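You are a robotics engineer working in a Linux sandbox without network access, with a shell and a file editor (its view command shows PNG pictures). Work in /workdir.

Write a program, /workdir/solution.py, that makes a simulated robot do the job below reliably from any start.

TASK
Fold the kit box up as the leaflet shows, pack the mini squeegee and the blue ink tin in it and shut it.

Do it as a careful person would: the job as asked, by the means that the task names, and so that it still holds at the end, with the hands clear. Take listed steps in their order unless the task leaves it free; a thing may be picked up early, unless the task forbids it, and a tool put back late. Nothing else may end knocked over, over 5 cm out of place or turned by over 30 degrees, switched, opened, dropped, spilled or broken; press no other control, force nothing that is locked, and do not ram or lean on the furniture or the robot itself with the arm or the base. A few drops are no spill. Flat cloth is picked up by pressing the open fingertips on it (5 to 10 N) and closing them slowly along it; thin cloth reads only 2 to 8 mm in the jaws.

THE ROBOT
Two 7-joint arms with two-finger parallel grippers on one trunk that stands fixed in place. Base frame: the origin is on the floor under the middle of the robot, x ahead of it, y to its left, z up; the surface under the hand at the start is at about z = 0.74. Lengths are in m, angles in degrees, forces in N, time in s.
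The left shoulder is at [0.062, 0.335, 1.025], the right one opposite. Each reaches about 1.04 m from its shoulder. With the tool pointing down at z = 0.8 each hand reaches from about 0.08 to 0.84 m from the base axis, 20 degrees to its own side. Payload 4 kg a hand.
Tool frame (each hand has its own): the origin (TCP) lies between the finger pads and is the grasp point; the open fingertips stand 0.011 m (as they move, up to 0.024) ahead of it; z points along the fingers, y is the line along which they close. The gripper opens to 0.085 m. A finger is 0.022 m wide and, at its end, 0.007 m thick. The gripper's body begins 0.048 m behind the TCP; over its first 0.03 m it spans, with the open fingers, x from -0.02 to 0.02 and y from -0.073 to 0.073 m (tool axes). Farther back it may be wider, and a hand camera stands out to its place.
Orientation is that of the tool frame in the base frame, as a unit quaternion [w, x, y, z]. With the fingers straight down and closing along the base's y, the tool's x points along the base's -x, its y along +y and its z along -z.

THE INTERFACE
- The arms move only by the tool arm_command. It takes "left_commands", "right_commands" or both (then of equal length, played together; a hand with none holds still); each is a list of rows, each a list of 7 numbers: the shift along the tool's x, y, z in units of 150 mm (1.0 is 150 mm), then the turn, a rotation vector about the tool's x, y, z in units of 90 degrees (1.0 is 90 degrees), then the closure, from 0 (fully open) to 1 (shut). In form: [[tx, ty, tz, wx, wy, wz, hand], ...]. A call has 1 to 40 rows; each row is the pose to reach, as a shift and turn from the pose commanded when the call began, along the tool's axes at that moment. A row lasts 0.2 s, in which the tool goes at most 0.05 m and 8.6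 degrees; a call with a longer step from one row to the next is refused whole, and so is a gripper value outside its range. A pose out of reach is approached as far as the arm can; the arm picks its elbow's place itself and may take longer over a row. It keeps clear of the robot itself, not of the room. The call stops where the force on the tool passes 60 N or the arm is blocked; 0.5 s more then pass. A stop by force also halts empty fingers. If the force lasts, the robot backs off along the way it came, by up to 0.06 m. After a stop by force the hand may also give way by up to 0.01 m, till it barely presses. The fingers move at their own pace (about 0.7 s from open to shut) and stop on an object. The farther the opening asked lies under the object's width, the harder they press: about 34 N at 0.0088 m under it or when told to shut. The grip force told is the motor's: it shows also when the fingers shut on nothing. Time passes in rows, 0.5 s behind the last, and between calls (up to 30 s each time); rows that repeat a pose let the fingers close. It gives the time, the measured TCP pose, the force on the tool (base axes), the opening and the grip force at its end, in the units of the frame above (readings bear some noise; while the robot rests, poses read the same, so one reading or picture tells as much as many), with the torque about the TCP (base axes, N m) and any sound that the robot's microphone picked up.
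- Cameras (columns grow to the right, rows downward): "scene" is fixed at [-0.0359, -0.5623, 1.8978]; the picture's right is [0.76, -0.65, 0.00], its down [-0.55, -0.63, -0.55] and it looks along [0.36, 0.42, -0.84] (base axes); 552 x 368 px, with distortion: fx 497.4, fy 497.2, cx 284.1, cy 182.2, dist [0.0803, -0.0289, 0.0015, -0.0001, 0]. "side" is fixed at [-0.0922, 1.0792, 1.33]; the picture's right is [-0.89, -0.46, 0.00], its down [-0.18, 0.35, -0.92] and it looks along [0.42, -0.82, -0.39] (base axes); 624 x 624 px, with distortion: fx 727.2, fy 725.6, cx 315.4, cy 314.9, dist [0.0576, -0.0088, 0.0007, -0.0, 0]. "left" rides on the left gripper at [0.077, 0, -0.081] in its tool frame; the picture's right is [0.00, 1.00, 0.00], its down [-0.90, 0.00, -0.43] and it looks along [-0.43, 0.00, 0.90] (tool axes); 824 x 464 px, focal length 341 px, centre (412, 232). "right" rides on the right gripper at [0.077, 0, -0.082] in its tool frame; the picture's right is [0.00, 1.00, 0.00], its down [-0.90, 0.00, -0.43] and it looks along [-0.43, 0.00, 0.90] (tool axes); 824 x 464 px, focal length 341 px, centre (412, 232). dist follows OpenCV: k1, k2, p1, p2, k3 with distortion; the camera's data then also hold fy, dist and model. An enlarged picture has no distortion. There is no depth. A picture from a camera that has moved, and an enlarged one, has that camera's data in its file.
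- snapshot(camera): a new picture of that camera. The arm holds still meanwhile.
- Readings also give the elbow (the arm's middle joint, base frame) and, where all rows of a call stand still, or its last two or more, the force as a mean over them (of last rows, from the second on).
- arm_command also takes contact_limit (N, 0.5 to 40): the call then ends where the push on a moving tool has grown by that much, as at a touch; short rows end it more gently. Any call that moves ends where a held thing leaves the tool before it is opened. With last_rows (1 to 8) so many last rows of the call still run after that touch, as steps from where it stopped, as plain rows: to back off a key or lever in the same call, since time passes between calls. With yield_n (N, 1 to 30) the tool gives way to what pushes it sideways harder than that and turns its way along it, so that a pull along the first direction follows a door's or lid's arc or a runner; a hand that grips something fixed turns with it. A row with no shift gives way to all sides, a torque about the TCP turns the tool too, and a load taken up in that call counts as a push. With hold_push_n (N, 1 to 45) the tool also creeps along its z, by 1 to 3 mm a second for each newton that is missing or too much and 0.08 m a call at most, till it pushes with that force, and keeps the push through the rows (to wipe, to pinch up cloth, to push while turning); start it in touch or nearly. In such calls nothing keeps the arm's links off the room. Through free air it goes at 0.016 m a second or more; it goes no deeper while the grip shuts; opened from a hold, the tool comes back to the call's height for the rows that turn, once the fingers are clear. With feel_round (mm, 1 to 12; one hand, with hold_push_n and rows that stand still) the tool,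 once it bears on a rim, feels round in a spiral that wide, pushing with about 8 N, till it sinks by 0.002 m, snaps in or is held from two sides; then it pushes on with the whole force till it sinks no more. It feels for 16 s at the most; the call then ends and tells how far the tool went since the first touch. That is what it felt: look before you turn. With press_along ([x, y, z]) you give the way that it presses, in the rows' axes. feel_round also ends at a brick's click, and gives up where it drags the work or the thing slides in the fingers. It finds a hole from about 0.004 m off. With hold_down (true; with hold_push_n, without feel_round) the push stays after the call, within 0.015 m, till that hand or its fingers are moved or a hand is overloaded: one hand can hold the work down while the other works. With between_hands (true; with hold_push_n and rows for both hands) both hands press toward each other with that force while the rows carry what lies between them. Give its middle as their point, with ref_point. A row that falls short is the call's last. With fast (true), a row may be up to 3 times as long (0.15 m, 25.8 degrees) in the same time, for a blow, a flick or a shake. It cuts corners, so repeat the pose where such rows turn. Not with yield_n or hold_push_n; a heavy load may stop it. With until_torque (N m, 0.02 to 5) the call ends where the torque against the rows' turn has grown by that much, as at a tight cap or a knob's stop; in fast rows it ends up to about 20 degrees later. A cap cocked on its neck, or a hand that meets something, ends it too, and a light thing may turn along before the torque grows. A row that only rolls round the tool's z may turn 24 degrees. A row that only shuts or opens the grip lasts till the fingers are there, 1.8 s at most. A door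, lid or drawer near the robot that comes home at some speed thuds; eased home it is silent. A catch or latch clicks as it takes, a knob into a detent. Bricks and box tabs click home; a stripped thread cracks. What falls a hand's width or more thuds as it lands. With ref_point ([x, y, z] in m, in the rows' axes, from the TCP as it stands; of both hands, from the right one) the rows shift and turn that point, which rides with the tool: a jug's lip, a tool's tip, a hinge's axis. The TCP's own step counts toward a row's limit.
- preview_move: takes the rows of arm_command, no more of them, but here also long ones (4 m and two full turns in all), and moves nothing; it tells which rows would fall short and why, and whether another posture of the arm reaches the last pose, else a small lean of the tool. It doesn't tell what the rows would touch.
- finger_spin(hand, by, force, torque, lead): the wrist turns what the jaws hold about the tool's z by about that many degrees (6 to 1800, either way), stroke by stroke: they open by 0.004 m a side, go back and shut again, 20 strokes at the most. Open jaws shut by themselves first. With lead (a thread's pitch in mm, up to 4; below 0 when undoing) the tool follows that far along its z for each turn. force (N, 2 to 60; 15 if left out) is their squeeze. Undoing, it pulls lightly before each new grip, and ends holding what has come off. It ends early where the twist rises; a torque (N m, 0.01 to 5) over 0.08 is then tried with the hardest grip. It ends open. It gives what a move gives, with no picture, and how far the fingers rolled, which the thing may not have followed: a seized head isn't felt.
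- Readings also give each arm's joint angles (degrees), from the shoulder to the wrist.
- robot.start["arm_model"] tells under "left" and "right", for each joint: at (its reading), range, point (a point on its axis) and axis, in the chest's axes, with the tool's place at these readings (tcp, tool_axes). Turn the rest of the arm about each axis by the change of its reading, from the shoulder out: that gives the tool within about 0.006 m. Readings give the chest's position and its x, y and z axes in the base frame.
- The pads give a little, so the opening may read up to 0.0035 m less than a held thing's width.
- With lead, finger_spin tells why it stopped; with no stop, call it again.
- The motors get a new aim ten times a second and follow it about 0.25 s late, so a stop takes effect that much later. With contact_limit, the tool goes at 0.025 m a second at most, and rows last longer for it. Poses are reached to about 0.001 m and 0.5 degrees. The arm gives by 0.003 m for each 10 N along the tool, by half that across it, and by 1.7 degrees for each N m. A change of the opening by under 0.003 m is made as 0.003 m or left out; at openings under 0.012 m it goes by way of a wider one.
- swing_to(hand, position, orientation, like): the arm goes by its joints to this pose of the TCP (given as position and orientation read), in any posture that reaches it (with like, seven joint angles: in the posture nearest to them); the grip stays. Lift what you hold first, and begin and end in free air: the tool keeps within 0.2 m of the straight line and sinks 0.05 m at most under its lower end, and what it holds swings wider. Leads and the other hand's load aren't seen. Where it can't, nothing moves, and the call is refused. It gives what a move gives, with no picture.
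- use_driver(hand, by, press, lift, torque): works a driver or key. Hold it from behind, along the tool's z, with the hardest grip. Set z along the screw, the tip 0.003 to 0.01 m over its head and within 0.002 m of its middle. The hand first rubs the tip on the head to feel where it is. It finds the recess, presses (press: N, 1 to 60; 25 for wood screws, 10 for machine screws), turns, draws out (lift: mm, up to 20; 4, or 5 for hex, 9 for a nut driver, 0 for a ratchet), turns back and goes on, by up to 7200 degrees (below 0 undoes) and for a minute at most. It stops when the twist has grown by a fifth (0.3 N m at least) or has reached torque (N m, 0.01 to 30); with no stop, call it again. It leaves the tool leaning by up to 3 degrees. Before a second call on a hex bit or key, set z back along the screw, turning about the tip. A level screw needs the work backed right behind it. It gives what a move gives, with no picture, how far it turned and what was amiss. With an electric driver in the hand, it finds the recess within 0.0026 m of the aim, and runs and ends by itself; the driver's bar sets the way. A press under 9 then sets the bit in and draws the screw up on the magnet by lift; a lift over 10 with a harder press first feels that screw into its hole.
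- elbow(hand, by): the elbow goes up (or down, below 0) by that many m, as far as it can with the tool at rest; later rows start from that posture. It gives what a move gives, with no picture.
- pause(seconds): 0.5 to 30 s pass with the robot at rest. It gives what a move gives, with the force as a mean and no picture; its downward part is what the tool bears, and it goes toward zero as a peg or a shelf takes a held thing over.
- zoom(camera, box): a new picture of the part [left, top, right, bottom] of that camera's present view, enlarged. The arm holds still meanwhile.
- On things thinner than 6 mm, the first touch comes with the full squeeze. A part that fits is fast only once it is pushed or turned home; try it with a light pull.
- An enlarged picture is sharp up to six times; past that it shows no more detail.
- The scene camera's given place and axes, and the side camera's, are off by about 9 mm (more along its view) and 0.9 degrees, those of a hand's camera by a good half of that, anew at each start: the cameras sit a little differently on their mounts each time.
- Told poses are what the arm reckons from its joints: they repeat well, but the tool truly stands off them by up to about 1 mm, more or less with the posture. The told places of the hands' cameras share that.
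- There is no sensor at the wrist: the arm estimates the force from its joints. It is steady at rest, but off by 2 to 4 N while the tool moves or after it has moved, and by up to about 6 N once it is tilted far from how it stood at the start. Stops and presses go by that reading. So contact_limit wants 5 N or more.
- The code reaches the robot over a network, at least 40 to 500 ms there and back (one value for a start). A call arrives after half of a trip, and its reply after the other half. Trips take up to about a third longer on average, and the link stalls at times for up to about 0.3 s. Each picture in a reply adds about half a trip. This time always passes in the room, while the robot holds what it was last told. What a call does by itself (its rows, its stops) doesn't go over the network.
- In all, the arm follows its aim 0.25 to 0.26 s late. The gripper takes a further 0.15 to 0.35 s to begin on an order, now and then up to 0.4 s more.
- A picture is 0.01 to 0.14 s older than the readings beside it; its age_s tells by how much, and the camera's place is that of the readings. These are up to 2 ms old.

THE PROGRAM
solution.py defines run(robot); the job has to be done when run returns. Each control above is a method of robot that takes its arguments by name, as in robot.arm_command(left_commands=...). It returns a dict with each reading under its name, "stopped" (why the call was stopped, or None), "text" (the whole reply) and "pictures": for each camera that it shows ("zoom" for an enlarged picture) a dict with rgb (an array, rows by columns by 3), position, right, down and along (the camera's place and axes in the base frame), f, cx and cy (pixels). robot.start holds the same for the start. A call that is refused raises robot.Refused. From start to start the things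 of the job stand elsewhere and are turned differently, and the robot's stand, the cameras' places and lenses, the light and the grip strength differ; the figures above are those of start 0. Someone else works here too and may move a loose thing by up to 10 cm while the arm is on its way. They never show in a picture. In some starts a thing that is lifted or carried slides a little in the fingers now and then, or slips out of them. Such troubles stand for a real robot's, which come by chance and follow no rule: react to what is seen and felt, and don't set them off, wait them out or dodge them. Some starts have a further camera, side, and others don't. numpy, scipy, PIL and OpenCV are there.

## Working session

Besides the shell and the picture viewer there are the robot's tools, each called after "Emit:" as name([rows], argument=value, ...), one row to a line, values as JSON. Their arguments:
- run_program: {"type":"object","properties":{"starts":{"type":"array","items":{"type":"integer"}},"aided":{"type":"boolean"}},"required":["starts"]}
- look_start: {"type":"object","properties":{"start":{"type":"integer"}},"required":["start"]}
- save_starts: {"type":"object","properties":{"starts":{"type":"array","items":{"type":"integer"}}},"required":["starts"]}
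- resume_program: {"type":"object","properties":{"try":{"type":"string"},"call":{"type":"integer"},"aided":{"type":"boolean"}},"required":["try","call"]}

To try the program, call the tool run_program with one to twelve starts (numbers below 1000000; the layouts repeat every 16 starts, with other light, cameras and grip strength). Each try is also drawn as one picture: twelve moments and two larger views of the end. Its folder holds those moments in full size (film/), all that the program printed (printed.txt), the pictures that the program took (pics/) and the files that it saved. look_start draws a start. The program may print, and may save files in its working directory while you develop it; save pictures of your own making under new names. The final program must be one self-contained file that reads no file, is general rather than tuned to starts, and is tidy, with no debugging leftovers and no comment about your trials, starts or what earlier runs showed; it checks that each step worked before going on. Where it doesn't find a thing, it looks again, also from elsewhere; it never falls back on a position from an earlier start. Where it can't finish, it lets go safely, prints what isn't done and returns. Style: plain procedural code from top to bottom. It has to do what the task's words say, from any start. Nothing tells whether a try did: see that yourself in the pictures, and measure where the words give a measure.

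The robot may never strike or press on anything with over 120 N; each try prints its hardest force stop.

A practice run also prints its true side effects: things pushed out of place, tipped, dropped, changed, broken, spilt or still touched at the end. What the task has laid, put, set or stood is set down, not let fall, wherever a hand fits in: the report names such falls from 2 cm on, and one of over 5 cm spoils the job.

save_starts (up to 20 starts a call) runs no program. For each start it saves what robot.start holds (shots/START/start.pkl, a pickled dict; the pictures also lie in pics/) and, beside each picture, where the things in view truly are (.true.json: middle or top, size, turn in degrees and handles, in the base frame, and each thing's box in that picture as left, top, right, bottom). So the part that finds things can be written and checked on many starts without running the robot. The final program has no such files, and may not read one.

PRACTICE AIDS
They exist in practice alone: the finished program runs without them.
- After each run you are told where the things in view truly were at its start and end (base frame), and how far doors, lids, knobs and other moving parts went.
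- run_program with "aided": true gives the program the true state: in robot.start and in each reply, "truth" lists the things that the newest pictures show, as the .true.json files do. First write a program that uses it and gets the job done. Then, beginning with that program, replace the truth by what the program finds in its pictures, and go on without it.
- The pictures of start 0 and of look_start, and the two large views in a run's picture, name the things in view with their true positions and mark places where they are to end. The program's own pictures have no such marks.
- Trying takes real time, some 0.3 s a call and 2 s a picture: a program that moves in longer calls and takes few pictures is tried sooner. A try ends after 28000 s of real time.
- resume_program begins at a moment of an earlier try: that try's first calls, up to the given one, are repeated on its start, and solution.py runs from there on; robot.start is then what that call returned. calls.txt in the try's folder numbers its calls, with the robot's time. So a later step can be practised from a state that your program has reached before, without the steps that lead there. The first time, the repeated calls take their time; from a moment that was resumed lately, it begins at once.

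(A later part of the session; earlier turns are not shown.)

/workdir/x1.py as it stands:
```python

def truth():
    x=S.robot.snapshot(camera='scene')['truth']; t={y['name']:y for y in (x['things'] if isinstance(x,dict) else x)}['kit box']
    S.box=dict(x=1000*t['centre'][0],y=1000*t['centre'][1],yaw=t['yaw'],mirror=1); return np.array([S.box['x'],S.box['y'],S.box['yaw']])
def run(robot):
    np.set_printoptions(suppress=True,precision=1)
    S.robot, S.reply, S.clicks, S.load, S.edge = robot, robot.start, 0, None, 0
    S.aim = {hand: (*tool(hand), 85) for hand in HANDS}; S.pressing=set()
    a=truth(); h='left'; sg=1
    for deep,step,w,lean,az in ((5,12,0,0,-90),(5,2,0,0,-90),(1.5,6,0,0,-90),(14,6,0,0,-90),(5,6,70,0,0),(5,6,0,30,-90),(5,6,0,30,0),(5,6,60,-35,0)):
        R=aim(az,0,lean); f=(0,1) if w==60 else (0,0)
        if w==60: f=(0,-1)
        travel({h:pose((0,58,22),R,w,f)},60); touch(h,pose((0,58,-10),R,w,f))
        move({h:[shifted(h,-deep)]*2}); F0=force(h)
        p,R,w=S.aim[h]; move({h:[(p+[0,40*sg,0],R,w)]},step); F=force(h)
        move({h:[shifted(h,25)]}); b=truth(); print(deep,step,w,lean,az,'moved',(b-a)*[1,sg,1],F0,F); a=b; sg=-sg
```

```bash
cd /workdir && cat src/p6_shut.py && cat tmp/x1.py && cat src/dev.py
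```

```text
# ---------------------------------------------------------------- packing and shutting

def lies_well(name):
    """Whether an item lies inside the box, clear of where the wings and the flap come down."""
    item = S.items[name]
    u, v, _ = to_box(np.r_[item[:2], TABLE])
    slant = item[2] - S.box['yaw']
    half_u, half_v = (26, 26) if name == TIN else (45 * abs(cos(slant)) + 21 * abs(sin(slant)),
                                                   45 * abs(sin(slant)) + 21 * abs(cos(slant)))
    return abs(u) + half_u < 74 and (5 if name == SQUEEGEE else -56) < v - half_v and v + half_v < 60


def pack(name, v, azimuth):
    for _ in range(4):
        pick_up(name, 75)
        if put_down(name, to_base([0, v, 0])[:2], S.box['yaw'] + azimuth, 3, 75) and lies_well(name):
            return
    raise GiveUp(f'the {name} does not come to lie in the box')


def pack_items():
    travel({S.front: over_front()})
    locate(S.front)
    stand_by('left')
    pack(SQUEEGEE, 31, 0)
    pack(TIN, -24, 90)


def lid_point(back, lid, distance, behind=1.5):
    """A point of the lid, with the back wall and the lid bent by these angles."""
    slope = back + lid
    return np.array([0, 71.6 + 58 * cos(back) + distance * cos(slope) + behind * sin(slope),
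                     1.5 + 58 * sin(back) + distance * sin(slope) - behind * cos(slope)])


def lid_pose(point, lean=4, width=85, depth=0, back=0):
    return pose(point, aim(0, 0, lean), width, (0, 1), depth, back)


def lift_lid():
    """Drag the lid's end up by friction, then lay the finger under it."""
    hand = S.rear
    travel({hand: lid_pose((0, 312, 24))})
    move({hand: [lid_pose((0, 262.6 + 50 * cos(a), 50 * sin(a) - 15)) for a in range(45, 86, 10)]
          + [lid_pose((0, 266, 30)), lid_pose((0, 266, 8))]}, 7)
    touch(hand, lid_pose((0, 266, -10)), 14, 2)
    floor = fingertip(hand, 85, (0, 1))[2] - 0.3
    move({hand: [lid_pose((0, 266, floor)), lid_pose((0, 257, floor))]}, 4)
    edge = fingertip(hand, 85, (0, 1))[1] - 264.1
    move({hand: [lid_pose((0, 129.6 + edge + 128.5 * cos(a), floor + 134.5 * sin(a))) for a in range(0, 25, 3)]}, 8)
    move({hand: [lid_pose(lid_point(back, lid, distance), lean, back=up) for back, lid, distance, lean, up in
                 ((1, 25, 128, 18, 2), (2, 26, 128, 32, 3), (4, 27, 128, 46, 6), (5, 27, 129, 58, 10))]}, 6, 6)
    move({hand: [lid_pose(lid_point(back, 27, distance), 60) for back, distance in ((7, 118), (12, 105), (18, 93))]}, 6, 6)


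def swing_lid():
    """One finger pushes the lid over while the other tucks the flap in behind the front wall."""
    hand, width = S.rear, 62

    def tuck(back, lid, flap):
        slope = back + lid + flap
        point = lid_point(back, lid, 133, 0) + [0, 28 * cos(slope) + 1.5 * sin(slope), 28 * sin(slope) - 1.5 * cos(slope)]
        lean = 180 - back - lid - np.degrees(np.arcsin((28 * sin(flap) - 1.5 * cos(flap) + 1.5) / width))
        return pose(point, aim(0, 0, lean), width, (0, -1))

    move({hand: [lid_pose(lid_point(back, lid, 93), lean) for back, lid, lean in (
        (25, 27, 60), (35, 29, 58), (45, 31, 54), (60, 37, 50), (72, 43, 47), (82, 49, 45), (88, 54, 45), (90, 57, 45))]}, 8)
    move({hand: [lid_pose(lid_point(90, 57, 93), 45, narrower) for narrower in (80, 74, 68, width, width)]}, 8)
    move({hand: [lid_pose(lid_point(90, 57, 93), 16, width)]})
    for stage in (((90, 57, 55), (88, 59, 70), (86, 61, 85)), ((84, 63, 100), (84, 63, 118)),
                  ((85, 69, 120), (86, 76, 120), (86, 80, 118))):
        move({hand: [tuck(*angles) for angles in stage]}, 5, 4)
    hinge = lid_point(88, 78, 0)
    distance = (fingertip(hand, width, (0, 1)) - hinge) @ (lid_point(88, 78, 1) - hinge)
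    move({hand: [lid_pose(lid_point(88, 78, distance), lean, width + wider)
                 for lean, wider in ((-7, 5), (0, 10), (25, 10))]}, 5, 5)
    move({hand: [lid_pose(lid_point(90, lid, distance - 6.5), 20, width + 10, 6.5) for lid in (78, 82, 86, 89, 91.5)]}, 3)
    wait(12)
    move({hand: [shifted(hand, 10)]}, 3)


def shut_lid():
    for _ in range(3):
        travel({S.front: over_front(), S.rear: over_lid()})
        hold(S.front, (58, -70, 60), aim(0, 0, -72), 0, 35, (0, -1), 6.5)
        if S.box.get('back', 0) < 20:
            lift_lid()
        swing_lid()
        travel({S.rear: pose((0, 90, 170), aim(90), 85)}, 170)
        travel({S.front: pose((0, -260, 170), aim(-90), 85)})
        wait(5)
        S.box.update({'back': 90, 'flap': 88})
        locate(S.rear, {'lid': 90, 'back': 90})
        if S.box['back'] + S.box['lid'] > 175:
            return
    raise GiveUp('the lid does not stay shut')


def clear_hands():
    """Set down what is still held, let go of the card and take both hands up and away."""
    if S.load:
        touch('right', shifted('right', TABLE + 18 - S.aim['right'][0][2]), 6, 4)
        move({'right': [shifted('right', 0, ITEMS[S.load][1] + 12)]})
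    for hand in HANDS:
        if hand not in S.pressing and opening(hand) < 20:
            move({hand: [shifted(hand, 0, 25)]})
        stand_by(hand)


def prepare():
    survey()
    S.front, S.rear = ('right', 'left') if S.box['mirror'] > 0 else ('left', 'right')
    goal = work_place()
    make_room(slide_way(goal))
    slide_blank(goal)


STEPS = (('finding the things and making room', prepare), ('raising the sides', raise_sides),
         ('folding the ears in', fold_ears), ('locking the front wall', fold_front),
         ('raising the wings', raise_wings), ('raising the flap', raise_flap),
         ('packing the squeegee and the tin', pack_items), ('shutting the lid', shut_lid))


def run(robot):
    S.robot, S.reply, S.clicks, S.load, S.edge = robot, robot.start, 0, None, 0
    S.aim = {hand: (*tool(hand), 85) for hand in HANDS}
    S.mounts = {hand: np.zeros(6) for hand in HANDS}
    S.pressing, S.card, S.items = set(), {}, {}
    for number, (_, step) in enumerate(STEPS):
        try:
            step()
        except (GiveUp, robot.Refused) as trouble:
            print(f'Stopped: {trouble}. Not done:', '; '.join(what for what, _ in STEPS[number:]) + '.')
            break
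    else:
        print('The box is folded, packed and shut.')
    try:
        clear_hands()
    except (GiveUp, robot.Refused) as trouble:
        print(f'The hands could not be taken fully away: {trouble}.')
_CAMS={'scene': {'position': [0.0484, 0.874, 1.4566], 'right': [-0.8981, -0.4398, 0.0], 'down': [-0.2994, 0.6115, -0.7324], 'along': [0.3221, -0.6578, -0.6809], 'f': 322.1, 'cx': 284.1, 'cy': 182.2}, 'side': {'position': [-0.3823, 1.5889, 1.4448], 'right': [-0.8808, -0.4735, 0.0], 'down': [-0.174, 0.3237, -0.93], 'along': [0.4404, -0.8191, -0.3675], 'f': 833.8, 'cx': 315.4, 'cy': 314.9}}
_FOCUS=(0,80,70,230)
_WATCH=('back','lid','flap',('wing',1),('wing',-1))
film(('lift_lid','swing_lid'),('front','side'))


# ================================================================ development only
import pickle, zlib, base64, sys, traceback
np.set_printoptions(suppress=True, precision=1, linewidth=220)
_LOG = open('log.txt', 'w'); _CALLS = open('moves.txt', 'w'); _T = {}; _SEEN = {}; _N = [0]; _V = []
def log(*a): print('%3d t=%.0f' % (_N[0], S.reply['t']), *a, file=_LOG, flush=True)
class _Robot:
    def __init__(s, r): s.r = r; s.start = r.start; s.Refused = r.Refused
    def __getattr__(s, name):
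        def call(**kw):
            r = getattr(s.r, name)(**kw); _N[0] += 1
            if r.get('truth') is not None and name in ('snapshot', 'zoom'):
                x = r['truth']; _T.clear(); _T.update({y['name']: y for y in (x['things'] if isinstance(x, dict) else x)})
                _V.append((_N[0], kw['camera']))
            if name == 'elbow': print(_N[0], r['t'], 'elbow', kw['hand'], '[0]', np.round(r[kw['hand'] + '_joint angles']).astype(int), file=_CALLS, flush=True)
            if name == 'arm_command':
                f = sys._getframe(1); who = []
                while f and len(who) < 6: who.append('%s:%d' % (f.f_code.co_name, f.f_lineno)); f = f.f_back
                who = ' '.join(w for w in who if w.split(':')[0] not in ('move', 'run', '_run', '<module>', 'go', 'prepare', '_run_code'))[:44]
                ex = [l.replace('out of reach, approached as far as the arm can','OOR')[:150] for l in r['text'].split('\n') if l and not l.startswith(('t:', 'left_', 'right_', 'chest', 'left joints allow', 'right joints allow', 'stops so far')) and 'by as much as was asked' not in l and 'left the tool' not in l]
                if ex: log('>>', who, ex)
                for h in HANDS:
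                    if h + '_commands' in kw:
                        p = 1000 * np.array(r[h + '_position']); ok = hasattr(S, 'box')
                        print(_N[0], r['t'], who, h, to_box(p) if ok else p, box_axes(S.box).T @ r[h + '_contact_force'] if ok else '', round(1000 * r[h + '_gripper_width'], 1), np.round(r[h + '_joint angles']).astype(int), (r['stopped'] or '')[-0:50], file=_CALLS, flush=True)
            return r
        return call
def _true_name(n):
    lr = lambda s: 'left' if s * S.box['mirror'] < 0 else 'right'
    if isinstance(n, str): return 'kit box ' + dict(front='front wall', top='wall top', inner='inner wall', back='back wall', lid='lid', flap='lid flap', base='')[n]
    return 'kit box ' + {'side': '%s side' % lr(n[1]), 'wing': '%s lid wing' % lr(n[1]), 'ear': '%s %s ear' % (lr(n[1]), 'back' if n[-1] > 0 else 'front')}[n[0]]
def _short(n): return n if isinstance(n, str) else n[0][0] + ''.join('+' if k > 0 else '-' for k in n[1:])
def compare(tag):
    out = []
    piv = {'': (0, 0), ' left side': (-86.4, 0), ' right side': (86.4, 0), ' front wall': (0, -71.6), ' back wall': (0, 71.6)}
    if abs(_T.get('kit box back wall', {}).get('now', 9)) < 2:
        piv[' lid'] = (0, 129.6)
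        if abs(_T.get('kit box lid', {}).get('now', 9)) < 2: piv.update({' lid flap': (0, 262.6), ' left lid wing': (-82, 196.3), ' right lid wing': (82, 196.3)})
    A = [(np.array(_T['kit box' + n]['pivot' if n else 'centre'][:2]) * 1000, q) for n, q in piv.items() if 'kit box' + n in _T]
    if len(A) >= 3:
        Q = np.array([q for _, q in A], float); A = np.array([a for a, _ in A]); a = A - A.mean(0); q = Q - Q.mean(0)
        yaw = np.degrees(np.arctan2((q[:, 0] * a[:, 1] - q[:, 1] * a[:, 0]).sum(), (q * a).sum())); c = A.mean(0) - turn(UP, yaw)[:2, :2] @ Q.mean(0)
        out.append('err %.1f %.1f %.1f' % (S.box['x'] - c[0], S.box['y'] - c[1], (S.box['yaw'] - yaw + 90) % 180 - 90))
    for n in PANELS:
        t = _T.get(_true_name(n), {}).get('now'); e = S.box.get(n, 0); old = _SEEN.get(n, (0, 0))
        if abs(e - old[0]) > 2.5 or t is not None and abs(t - old[1]) > 2.5:
            out.append('%s=%.0f/%s' % (_short(n), e, '?' if t is None else '%.0f' % t)); _SEEN[n] = (e, old[1] if t is None else t)
    log(tag, '(%.1f %.1f %.1f)' % (S.box['x'], S.box['y'], S.box['yaw']), *out)
def _state(): return {k: (np.uint8(np.clip(v, 0, 255)) if k in ('room', 'clearance') else v) for k, v in vars(S).items() if k not in ('robot', 'reply')}
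_locate, _sight, _survey, _look, _run = locate, sight, survey, look, run
_PICS = []; _EXP = [None]
def look(hand):
    v = _look(hand); _PICS.append((_N[0], hand, pickle.dumps((getattr(S, 'box', None), S.mounts, S.card)), dict(_T), _EXP[0]))
    pickle.dump(_PICS, open('looks.pkl', 'wb')); return v
def locate(hand, expected=None):
    _EXP[0] = expected; v = _locate(hand, expected); _EXP[0] = None; compare('%-12s %s' % (sys._getframe(1).f_code.co_name, '%d/%d' % agreement([v], S.box))); return v
def sight(name, views, around, span, floor=0):
    r = _sight(name, views, around, span, floor); t = _T.get(name)
    log('sight', name[-3:], sys._getframe(1).f_code.co_name, r, '' if t is None or r is None else 'err %s z=%.0f tilt=%s' % (np.r_[r[:2] - 1000 * np.array(t['centre'][:2]), (name != TIN) * ((r[2] - t['yaw'] + 90) % 180 - 90)], 1000 * t['centre'][2] - 740, t.get('tilt')))
    return r
def survey():
    _survey(); compare('survey'); log('edge', S.edge, 'work', work_place()['x'], 'mirror', S.box['mirror'], S.mounts)
    cv2.imwrite('map.png', np.hstack([np.uint8(np.clip(m * 2, 0, 255))[::-1, ::-1] for m in (S.room, S.clearance)]))
def _wrap(k, step):
    def go():
        if k < FIRST or k > LAST: return
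        if k == FIRST and STATE:
            vars(S).update(pickle.loads(zlib.decompress(base64.b64decode(STATE)))); S.room = S.room.astype(float); S.clearance = S.clearance.astype(float)
        pickle.dump((_N[0], _state()), open('state%d.pkl' % k, 'wb')); log('STEP', k, step.__name__)
        step()
        pickle.dump((_N[0], _state()), open('state%d.pkl' % (k + 1), 'wb'))
    return go
STEPS = tuple((w, _wrap(k, s)) for k, (w, s) in enumerate(STEPS))
def run(robot):
    _N[0] = CALL0
    try: _run(_Robot(robot))
    except Exception: traceback.print_exc(file=sys.stdout); raise
    log('END clicks', S.clicks)
def film(names, shots):
    """pictures after each move made inside the named functions"""
    global move
    inner = move
    def move(*a, **k):
        r = inner(*a, **k); f = sys._getframe(1); who = f.f_code.co_name
        if who in names:
            for c in shots:
                c = getattr(S, c, c)
                if c in HANDS: p = S.robot.snapshot(camera=c)['pictures'][c]
                else:
                    cam = S.robot.start['pictures'].get(c) or _CAMS[c]; d = np.c_[cam['right'], cam['down'], cam['along']].T @ (to_base(np.array(_FOCUS[:3], float)) / 1000 - cam['position'])
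                    x, y, h = cam['cx'] + cam['f'] * d[0] / d[2], cam['cy'] + cam['f'] * d[1] / d[2], cam['f'] * _FOCUS[3] / 1000 / d[2]
                    p = S.robot.zoom(camera=c, box=[int(max(0, x - h)), int(max(0, y - .8 * h)), int(x + h), int(y + .8 * h)])['pictures']['zoom']
                cv2.imwrite('f_%s_%03d_%s%d.png' % (c, _N[0], who, f.f_lineno), p['rgb'][..., ::-1])
            log(who, f.f_lineno, *['%s=%.0f' % (_short(n), _T[_true_name(n)]['now']) for n in PANELS if 'now' in _T.get(_true_name(n), {}) and n in _WATCH])
        return r
```

```bash
cd /workdir && cat src/p1_model.py src/p2_move.py
```

```text
"""Fold the kit box, pack the mini squeegee and the blue ink tin, and shut the lid.

Lengths are in mm, angles in degrees, forces in N. Most moves are given in the box's frame:
u across the box and away from the robot, v from the front wall toward the lid, w up from the
table. The frame is mirrored where the lid lies to the right, so the same moves serve both ways.
"""
import re
from types import SimpleNamespace

import cv2
import numpy as np
from scipy.ndimage import map_coordinates
from scipy.optimize import least_squares
from scipy.spatial.transform import Rotation

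TABLE = 740.0
HANDS = ('left', 'right')
SQUEEGEE, TIN = 'mini squeegee', 'blue ink tin'
ITEMS = {SQUEEGEE: (90, 42, 16), TIN: (52, 52, 17)}
UP = np.array([0.0, 0.0, 1.0])
S = SimpleNamespace()


class GiveUp(Exception):
    pass


def cos(angle):
    return np.cos(np.radians(angle))


def sin(angle):
    return np.sin(np.radians(angle))


def unit(vector):
    vector = np.asarray(vector, float)
    return vector / np.maximum(np.linalg.norm(vector, axis=-1, keepdims=True), 1e-9)


def turn(axis, angle):
    return Rotation.from_rotvec(unit(axis) * np.radians(angle)).as_matrix()


# ---------------------------------------------------------------- the box

def band(half, v0, v1):
    return [(-half, v0), (half, v0), (half, v1), (-half, v1)]


def box_panels():
    """Each panel of the flat blank: its parent, a point of its crease, its way out, its outline."""
    tabs = [(80.3, -192.8), (63, -192.8), (63, -195.8), (31, -195.8), (31, -192.8)]
    panels = {
        'base': (None, (0, 0), (1, 0), band(86.4, -71.6, 71.6)),
        'front': ('base', (0, -71.6), (0, -1), band(86.5, -71.6, -129.9)),
        'top': ('front', (0, -129.9), (0, -1), band(85.5, -129.9, -136.6)),
        'inner': ('top', (0, -136.6), (0, -1),
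                  [(-85, -136.6), (85, -136.6)] + tabs + [(-u, v) for u, v in tabs[::-1]]),
        'back': ('base', (0, 71.6), (0, 1), band(85.8, 71.6, 129.6)),
        'lid': ('back', (0, 129.6), (0, 1), band(82, 129.6, 262.6)),
        'flap': ('lid', (0, 262.6), (0, 1), [(-77.3, 262.6), (77.3, 262.6), (65, 312), (-65, 312)]),
    }
    side = [(86.4, -68.3), (144.3, -68.3), (144.3, 68.3), (86.4, 68.3)]
    ear = [(89, 68.3), (142.6, 68.3), (142.6, 108), (132.5, 127.8), (89, 127.8)]
    wing = [(82, 134.5), (91, 137), (102, 144.5), (113, 156.5), (122.5, 171.5), (131.6, 191), (131.6, 236.5), (82, 255.8)]
    for s in (-1, 1):
        panels['side', s] = ('base', (s * 86.4, 0), (s, 0), [(s * u, v) for u, v in side])
        panels['wing', s] = ('lid', (s * 82, 0), (s, 0), [(s * u, v) for u, v in wing])
        for t in (-1, 1):
            panels['ear', s, t] = (('side', s), (0, t * 68.3), (0, t), [(s * u, t * v) for u, v in ear])
    return panels


PANELS = box_panels()


def outline_samples():
    """Points along all panel edges in the middle of the card: panel numbers, points, directions."""
    owners, points, ways = [], [], []
    for number, (_, _, _, outline) in enumerate(PANELS.values()):
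        corners = np.array([(u, v, 1.5) for u, v in outline])
        for a, b in zip(corners, np.roll(corners, -1, 0)):
            count = int(np.linalg.norm(b - a) / 6)
            for k in range(count):
                owners.append(number)
                points.append(a + (b - a) * (k + 0.5) / count)
                ways.append(unit(b - a))
    return np.array(owners), np.array(points), np.array(ways)


OWNERS, SAMPLES, WAYS = outline_samples()


def box_axes(box):
    return turn(UP, box['yaw']) @ np.diag([1, box['mirror'], 1])


def panel_places(box):
    """For each panel, the turn and shift from the flat blank to the base frame."""
    places = {None: (box_axes(box), np.array([box['x'], box['y'], TABLE]))}
    for name, (parent, crease, out, _) in PANELS.items():
        axes, origin = places[parent]
        if box.get(name):
            fold, pivot = turn([out[1], -out[0], 0], box[name]), np.array([*crease, 1.5])
            axes, origin = axes @ fold, axes @ (pivot - fold @ pivot) + origin
        places[name] = (axes, origin)
    return [places[name] for name in PANELS]


def placed(box, owners, points):
    axes, origins = map(np.array, zip(*panel_places(box)))
    return np.einsum('nij,nj->ni', axes[owners], points) + origins[owners]


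def panel_faces(box):
    """Both faces of every panel as polygons in the base frame."""
    return [np.array([(u, v, w) for u, v in panel[3]]) @ axes.T + origin
            for panel, (axes, origin) in zip(PANELS.values(), panel_places(box)) for w in (0, 1.5, 3)]


def to_base(point):
    return box_axes(S.box) @ point + [S.box['x'], S.box['y'], TABLE]


def to_box(point):
    return box_axes(S.box).T @ (point - np.array([S.box['x'], S.box['y'], TABLE]))


# ---------------------------------------------------------------- moving
# A pose is (TCP position, tool axes, opening).

def note(reply):
    S.reply = reply
    S.clicks += sum(line.count('click') for line in reply['text'].splitlines() if 'heard' in line)


def tool(hand):
    w, x, y, z = S.reply[hand + '_orientation']
    return 1000 * np.array(S.reply[hand + '_position']), Rotation.from_quat([x, y, z, w]).as_matrix()


def opening(hand):
    return 1000 * S.reply[hand + '_gripper_width']


def force(hand):
    return box_axes(S.box).T @ S.reply[hand + '_contact_force']


def other(hand):
    return 'left' if hand == 'right' else 'right'


def tip_length(width):
    """How far the fingertips stand ahead of the TCP at this opening."""
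    return np.sqrt(57 ** 2 - (width / 2 - 5) ** 2) - 33.3


def aim(azimuth, lean_u=0, lean_v=0):
    """Tool axes: the camera toward azimuth (from u toward v), the wrist leaning toward u and v."""
    z = box_axes(S.box) @ -unit([sin(lean_u) / cos(lean_u), sin(lean_v) / cos(lean_v), 1])
    y = unit(np.cross(z, box_axes(S.box) @ [cos(azimuth), sin(azimuth), 0]))
    return np.c_[np.cross(y, z), y, z]


def tip_offset(axes, width, finger, depth=0, back=0):
    side = np.sign(axes[:, 1] @ box_axes(S.box) @ [*finger, 0])
    return axes @ [0, side * (width / 2 + depth), tip_length(width) - back]


def pose(point, axes, width=0, finger=(0, 0), depth=0, back=0):
    """The pose that puts a fingertip on a point of the box's frame.

    finger picks the finger on that side (the middle between both if left out); the point lies
    depth behind its pad's face and back up the finger.
    """
    return to_base(point) - tip_offset(axes, width, finger, depth, back), axes, width


def fingertip(hand, width=0, finger=(0, 0)):
    position, axes = tool(hand)
    return to_box(position + tip_offset(axes, width, finger))


def upright(x, y, height, azimuth=180, width=85):
    """Fingers straight down, their tips this high over a point of the table."""
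    return np.array([x, y, TABLE + height + tip_length(width)]), turn(UP, azimuth) @ np.diag([1, -1, -1]), width


def settle(hand):
    S.aim[hand] = (*tool(hand), S.aim[hand][2])


def shifted(hand, rise=0, width=None):
    position, axes, present = S.aim[hand]
    return position + rise * UP, axes, present if width is None else width


def small_steps(start, way, step, twist):
    path = []
    for (p0, axes0, _), (p1, axes1, width) in zip([start] + way, way):
        spin = Rotation.from_matrix(axes0.T @ axes1).as_rotvec()
        count = int(np.ceil(max(np.linalg.norm(p1 - p0) / step, np.degrees(np.linalg.norm(spin)) / twist, 1)))
        path += [(p0 + (p1 - p0) * k, axes0 @ Rotation.from_rotvec(spin * k).as_matrix(), width)
                 for k in np.arange(1, count + 1) / count]
    return path


def row(start, goal):
    shift = start[1].T @ (goal[0] - start[0]) / 150
    spin = Rotation.from_matrix(start[1].T @ goal[1]).as_rotvec() / (np.pi / 2)
    return [float(value) for value in (*shift, *spin, np.clip(1 - goal[2] / 85, 0, 1))]


def move(ways, step=40, twist=8, **options):
    """Take each hand through its list of poses. True if a touch or a lost item stopped it.

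    A call also ends early where a row falls short or card slips off the fingers; the rest follows.
    """
    for _ in range(16):
        paths = {hand: small_steps(S.aim[hand], way, step, twist) for hand, way in ways.items()}
        count = min(40, max(len(path) for path in paths.values()))
        parts = {hand: (path + path[-1:] * count)[:count] for hand, path in paths.items()}
        note(S.robot.arm_command(**options, **{
            hand + '_commands': [row(S.aim[hand], goal) for goal in part] for hand, part in parts.items()}))
        stop = S.reply['stopped']
        early = re.search(r'(?:stopped in|out of reach.*?) rows? (\d+)', S.reply['text'])
        done = int(early[1]) if early else count
        for hand, part in parts.items():
            S.aim[hand] = part[done - 1]
            if stop or early or 'hold_push_n' in options:
                settle(hand)
        if stop and 'left the tool' in stop:
            if S.load:
                return True
            done -= 1
        elif stop and 'contact_limit' in options and 'blocked' not in stop:
            return True
        elif stop:
            raise GiveUp(stop)
        if all(len(path) <= done for path in paths.values()):
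            return False
        ways = {hand: path[done:] or path[-1:] for hand, path in paths.items()}
    raise GiveUp('a pose stays out of reach')


def touch(hand, goal, limit=6, step=3):
    return move({hand: [goal]}, step, contact_limit=limit)


def wait(seconds):
    note(S.robot.pause(seconds=seconds))


def shoulder(hand):
    return np.array([60.0, 335.0 if hand == 'left' else -335.0])


def bearing(hand, point):
    x, y = point[:2] - shoulder(hand)
    return np.degrees(np.arctan2(y, x))


def reaching(hand, point):
    """The lean that keeps the wrist within the arm's reach when the fingers are at this point."""
    x, y = point[:2] - shoulder(hand)
    return turn([-y, x, 0], (np.clip(np.hypot(x, y), 280, 670) - np.hypot(x, y)) / 5.5)


def lean_and_roll(hand, goal, wrist=0):
    """Split a pose's axes into a lean and an azimuth, taken within half a turn of that wrist angle."""
    position, axes, _ = goal
    lean = unit(np.cross(-UP, axes[:, 2])) * np.arccos(np.clip(-axes[2, 2], -1, 1))
    x = Rotation.from_rotvec(-lean).apply(axes[:, 0])
    lowest = bearing(hand, position) + (-wrist if hand == 'left' else wrist) - 180
    return lean, (np.degrees(np.arctan2(x[1], x[0])) - lowest) % 360 + lowest


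def way_over(hand, goal, height):
    """Up to the height, across while the wrist turns, and down to the goal."""
    start = S.aim[hand]
    a, b = [np.r_[end[0][:2], max(end[0][2], TABLE + height + 24)] for end in (start, goal)]
    lean0, roll0 = lean_and_roll(hand, start, S.reply[hand + '_joint angles'][6])
    lean1, roll1 = lean_and_roll(hand, goal)
    turning = abs(roll1 - roll0) + np.degrees(np.linalg.norm(lean1 - lean0))
    count = int(np.ceil(max(np.linalg.norm(b - a) / 40, turning / 8, 3)))
    across = [(a + (b - a) * k, Rotation.from_rotvec(lean0 + (lean1 - lean0) * k).as_matrix()
               @ upright(0, 0, 0, roll0 + (roll1 - roll0) * k)[1], goal[2]) for k in np.arange(1, count + 1) / count]
    return [(a, start[1], start[2])] + across + [goal]


def travel(goals, height=130):
    """Go through free air in stages, raising an elbow that has strayed out toward the room's walls."""
    for hand in goals:
        if hand in S.pressing:
            S.pressing.remove(hand)
            move({hand: [shifted(hand, 30)]})
        if np.linalg.norm(tool(hand)[0] - S.aim[hand][0]) > 2.5:
            settle(hand)
    ways = {hand: way_over(hand, goal, height) for hand, goal in goals.items()}
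    for first in range(0, max(len(way) for way in ways.values()), 14):
        move({hand: way[first:first + 14] or way[-1:] for hand, way in ways.items()})
        for hand in goals:
            if abs(S.reply[hand + '_elbow'][1]) > 0.45:
                note(S.robot.elbow(hand=hand, by=0.3))


def press_down(hand, push):
    """Bear down where the hand touches, and keep the push while the other hand works."""
    down = [float(value) for value in -S.aim[hand][1].T @ UP]
    move({hand: [S.aim[hand]] * 5}, hold_push_n=push, hold_down=True, press_along=down)
    S.pressing.add(hand)


def stand_by(hand):
    travel({hand: upright(480, 1.3 * shoulder(hand)[1], 220, 90 if hand == 'left' else -90)})
```

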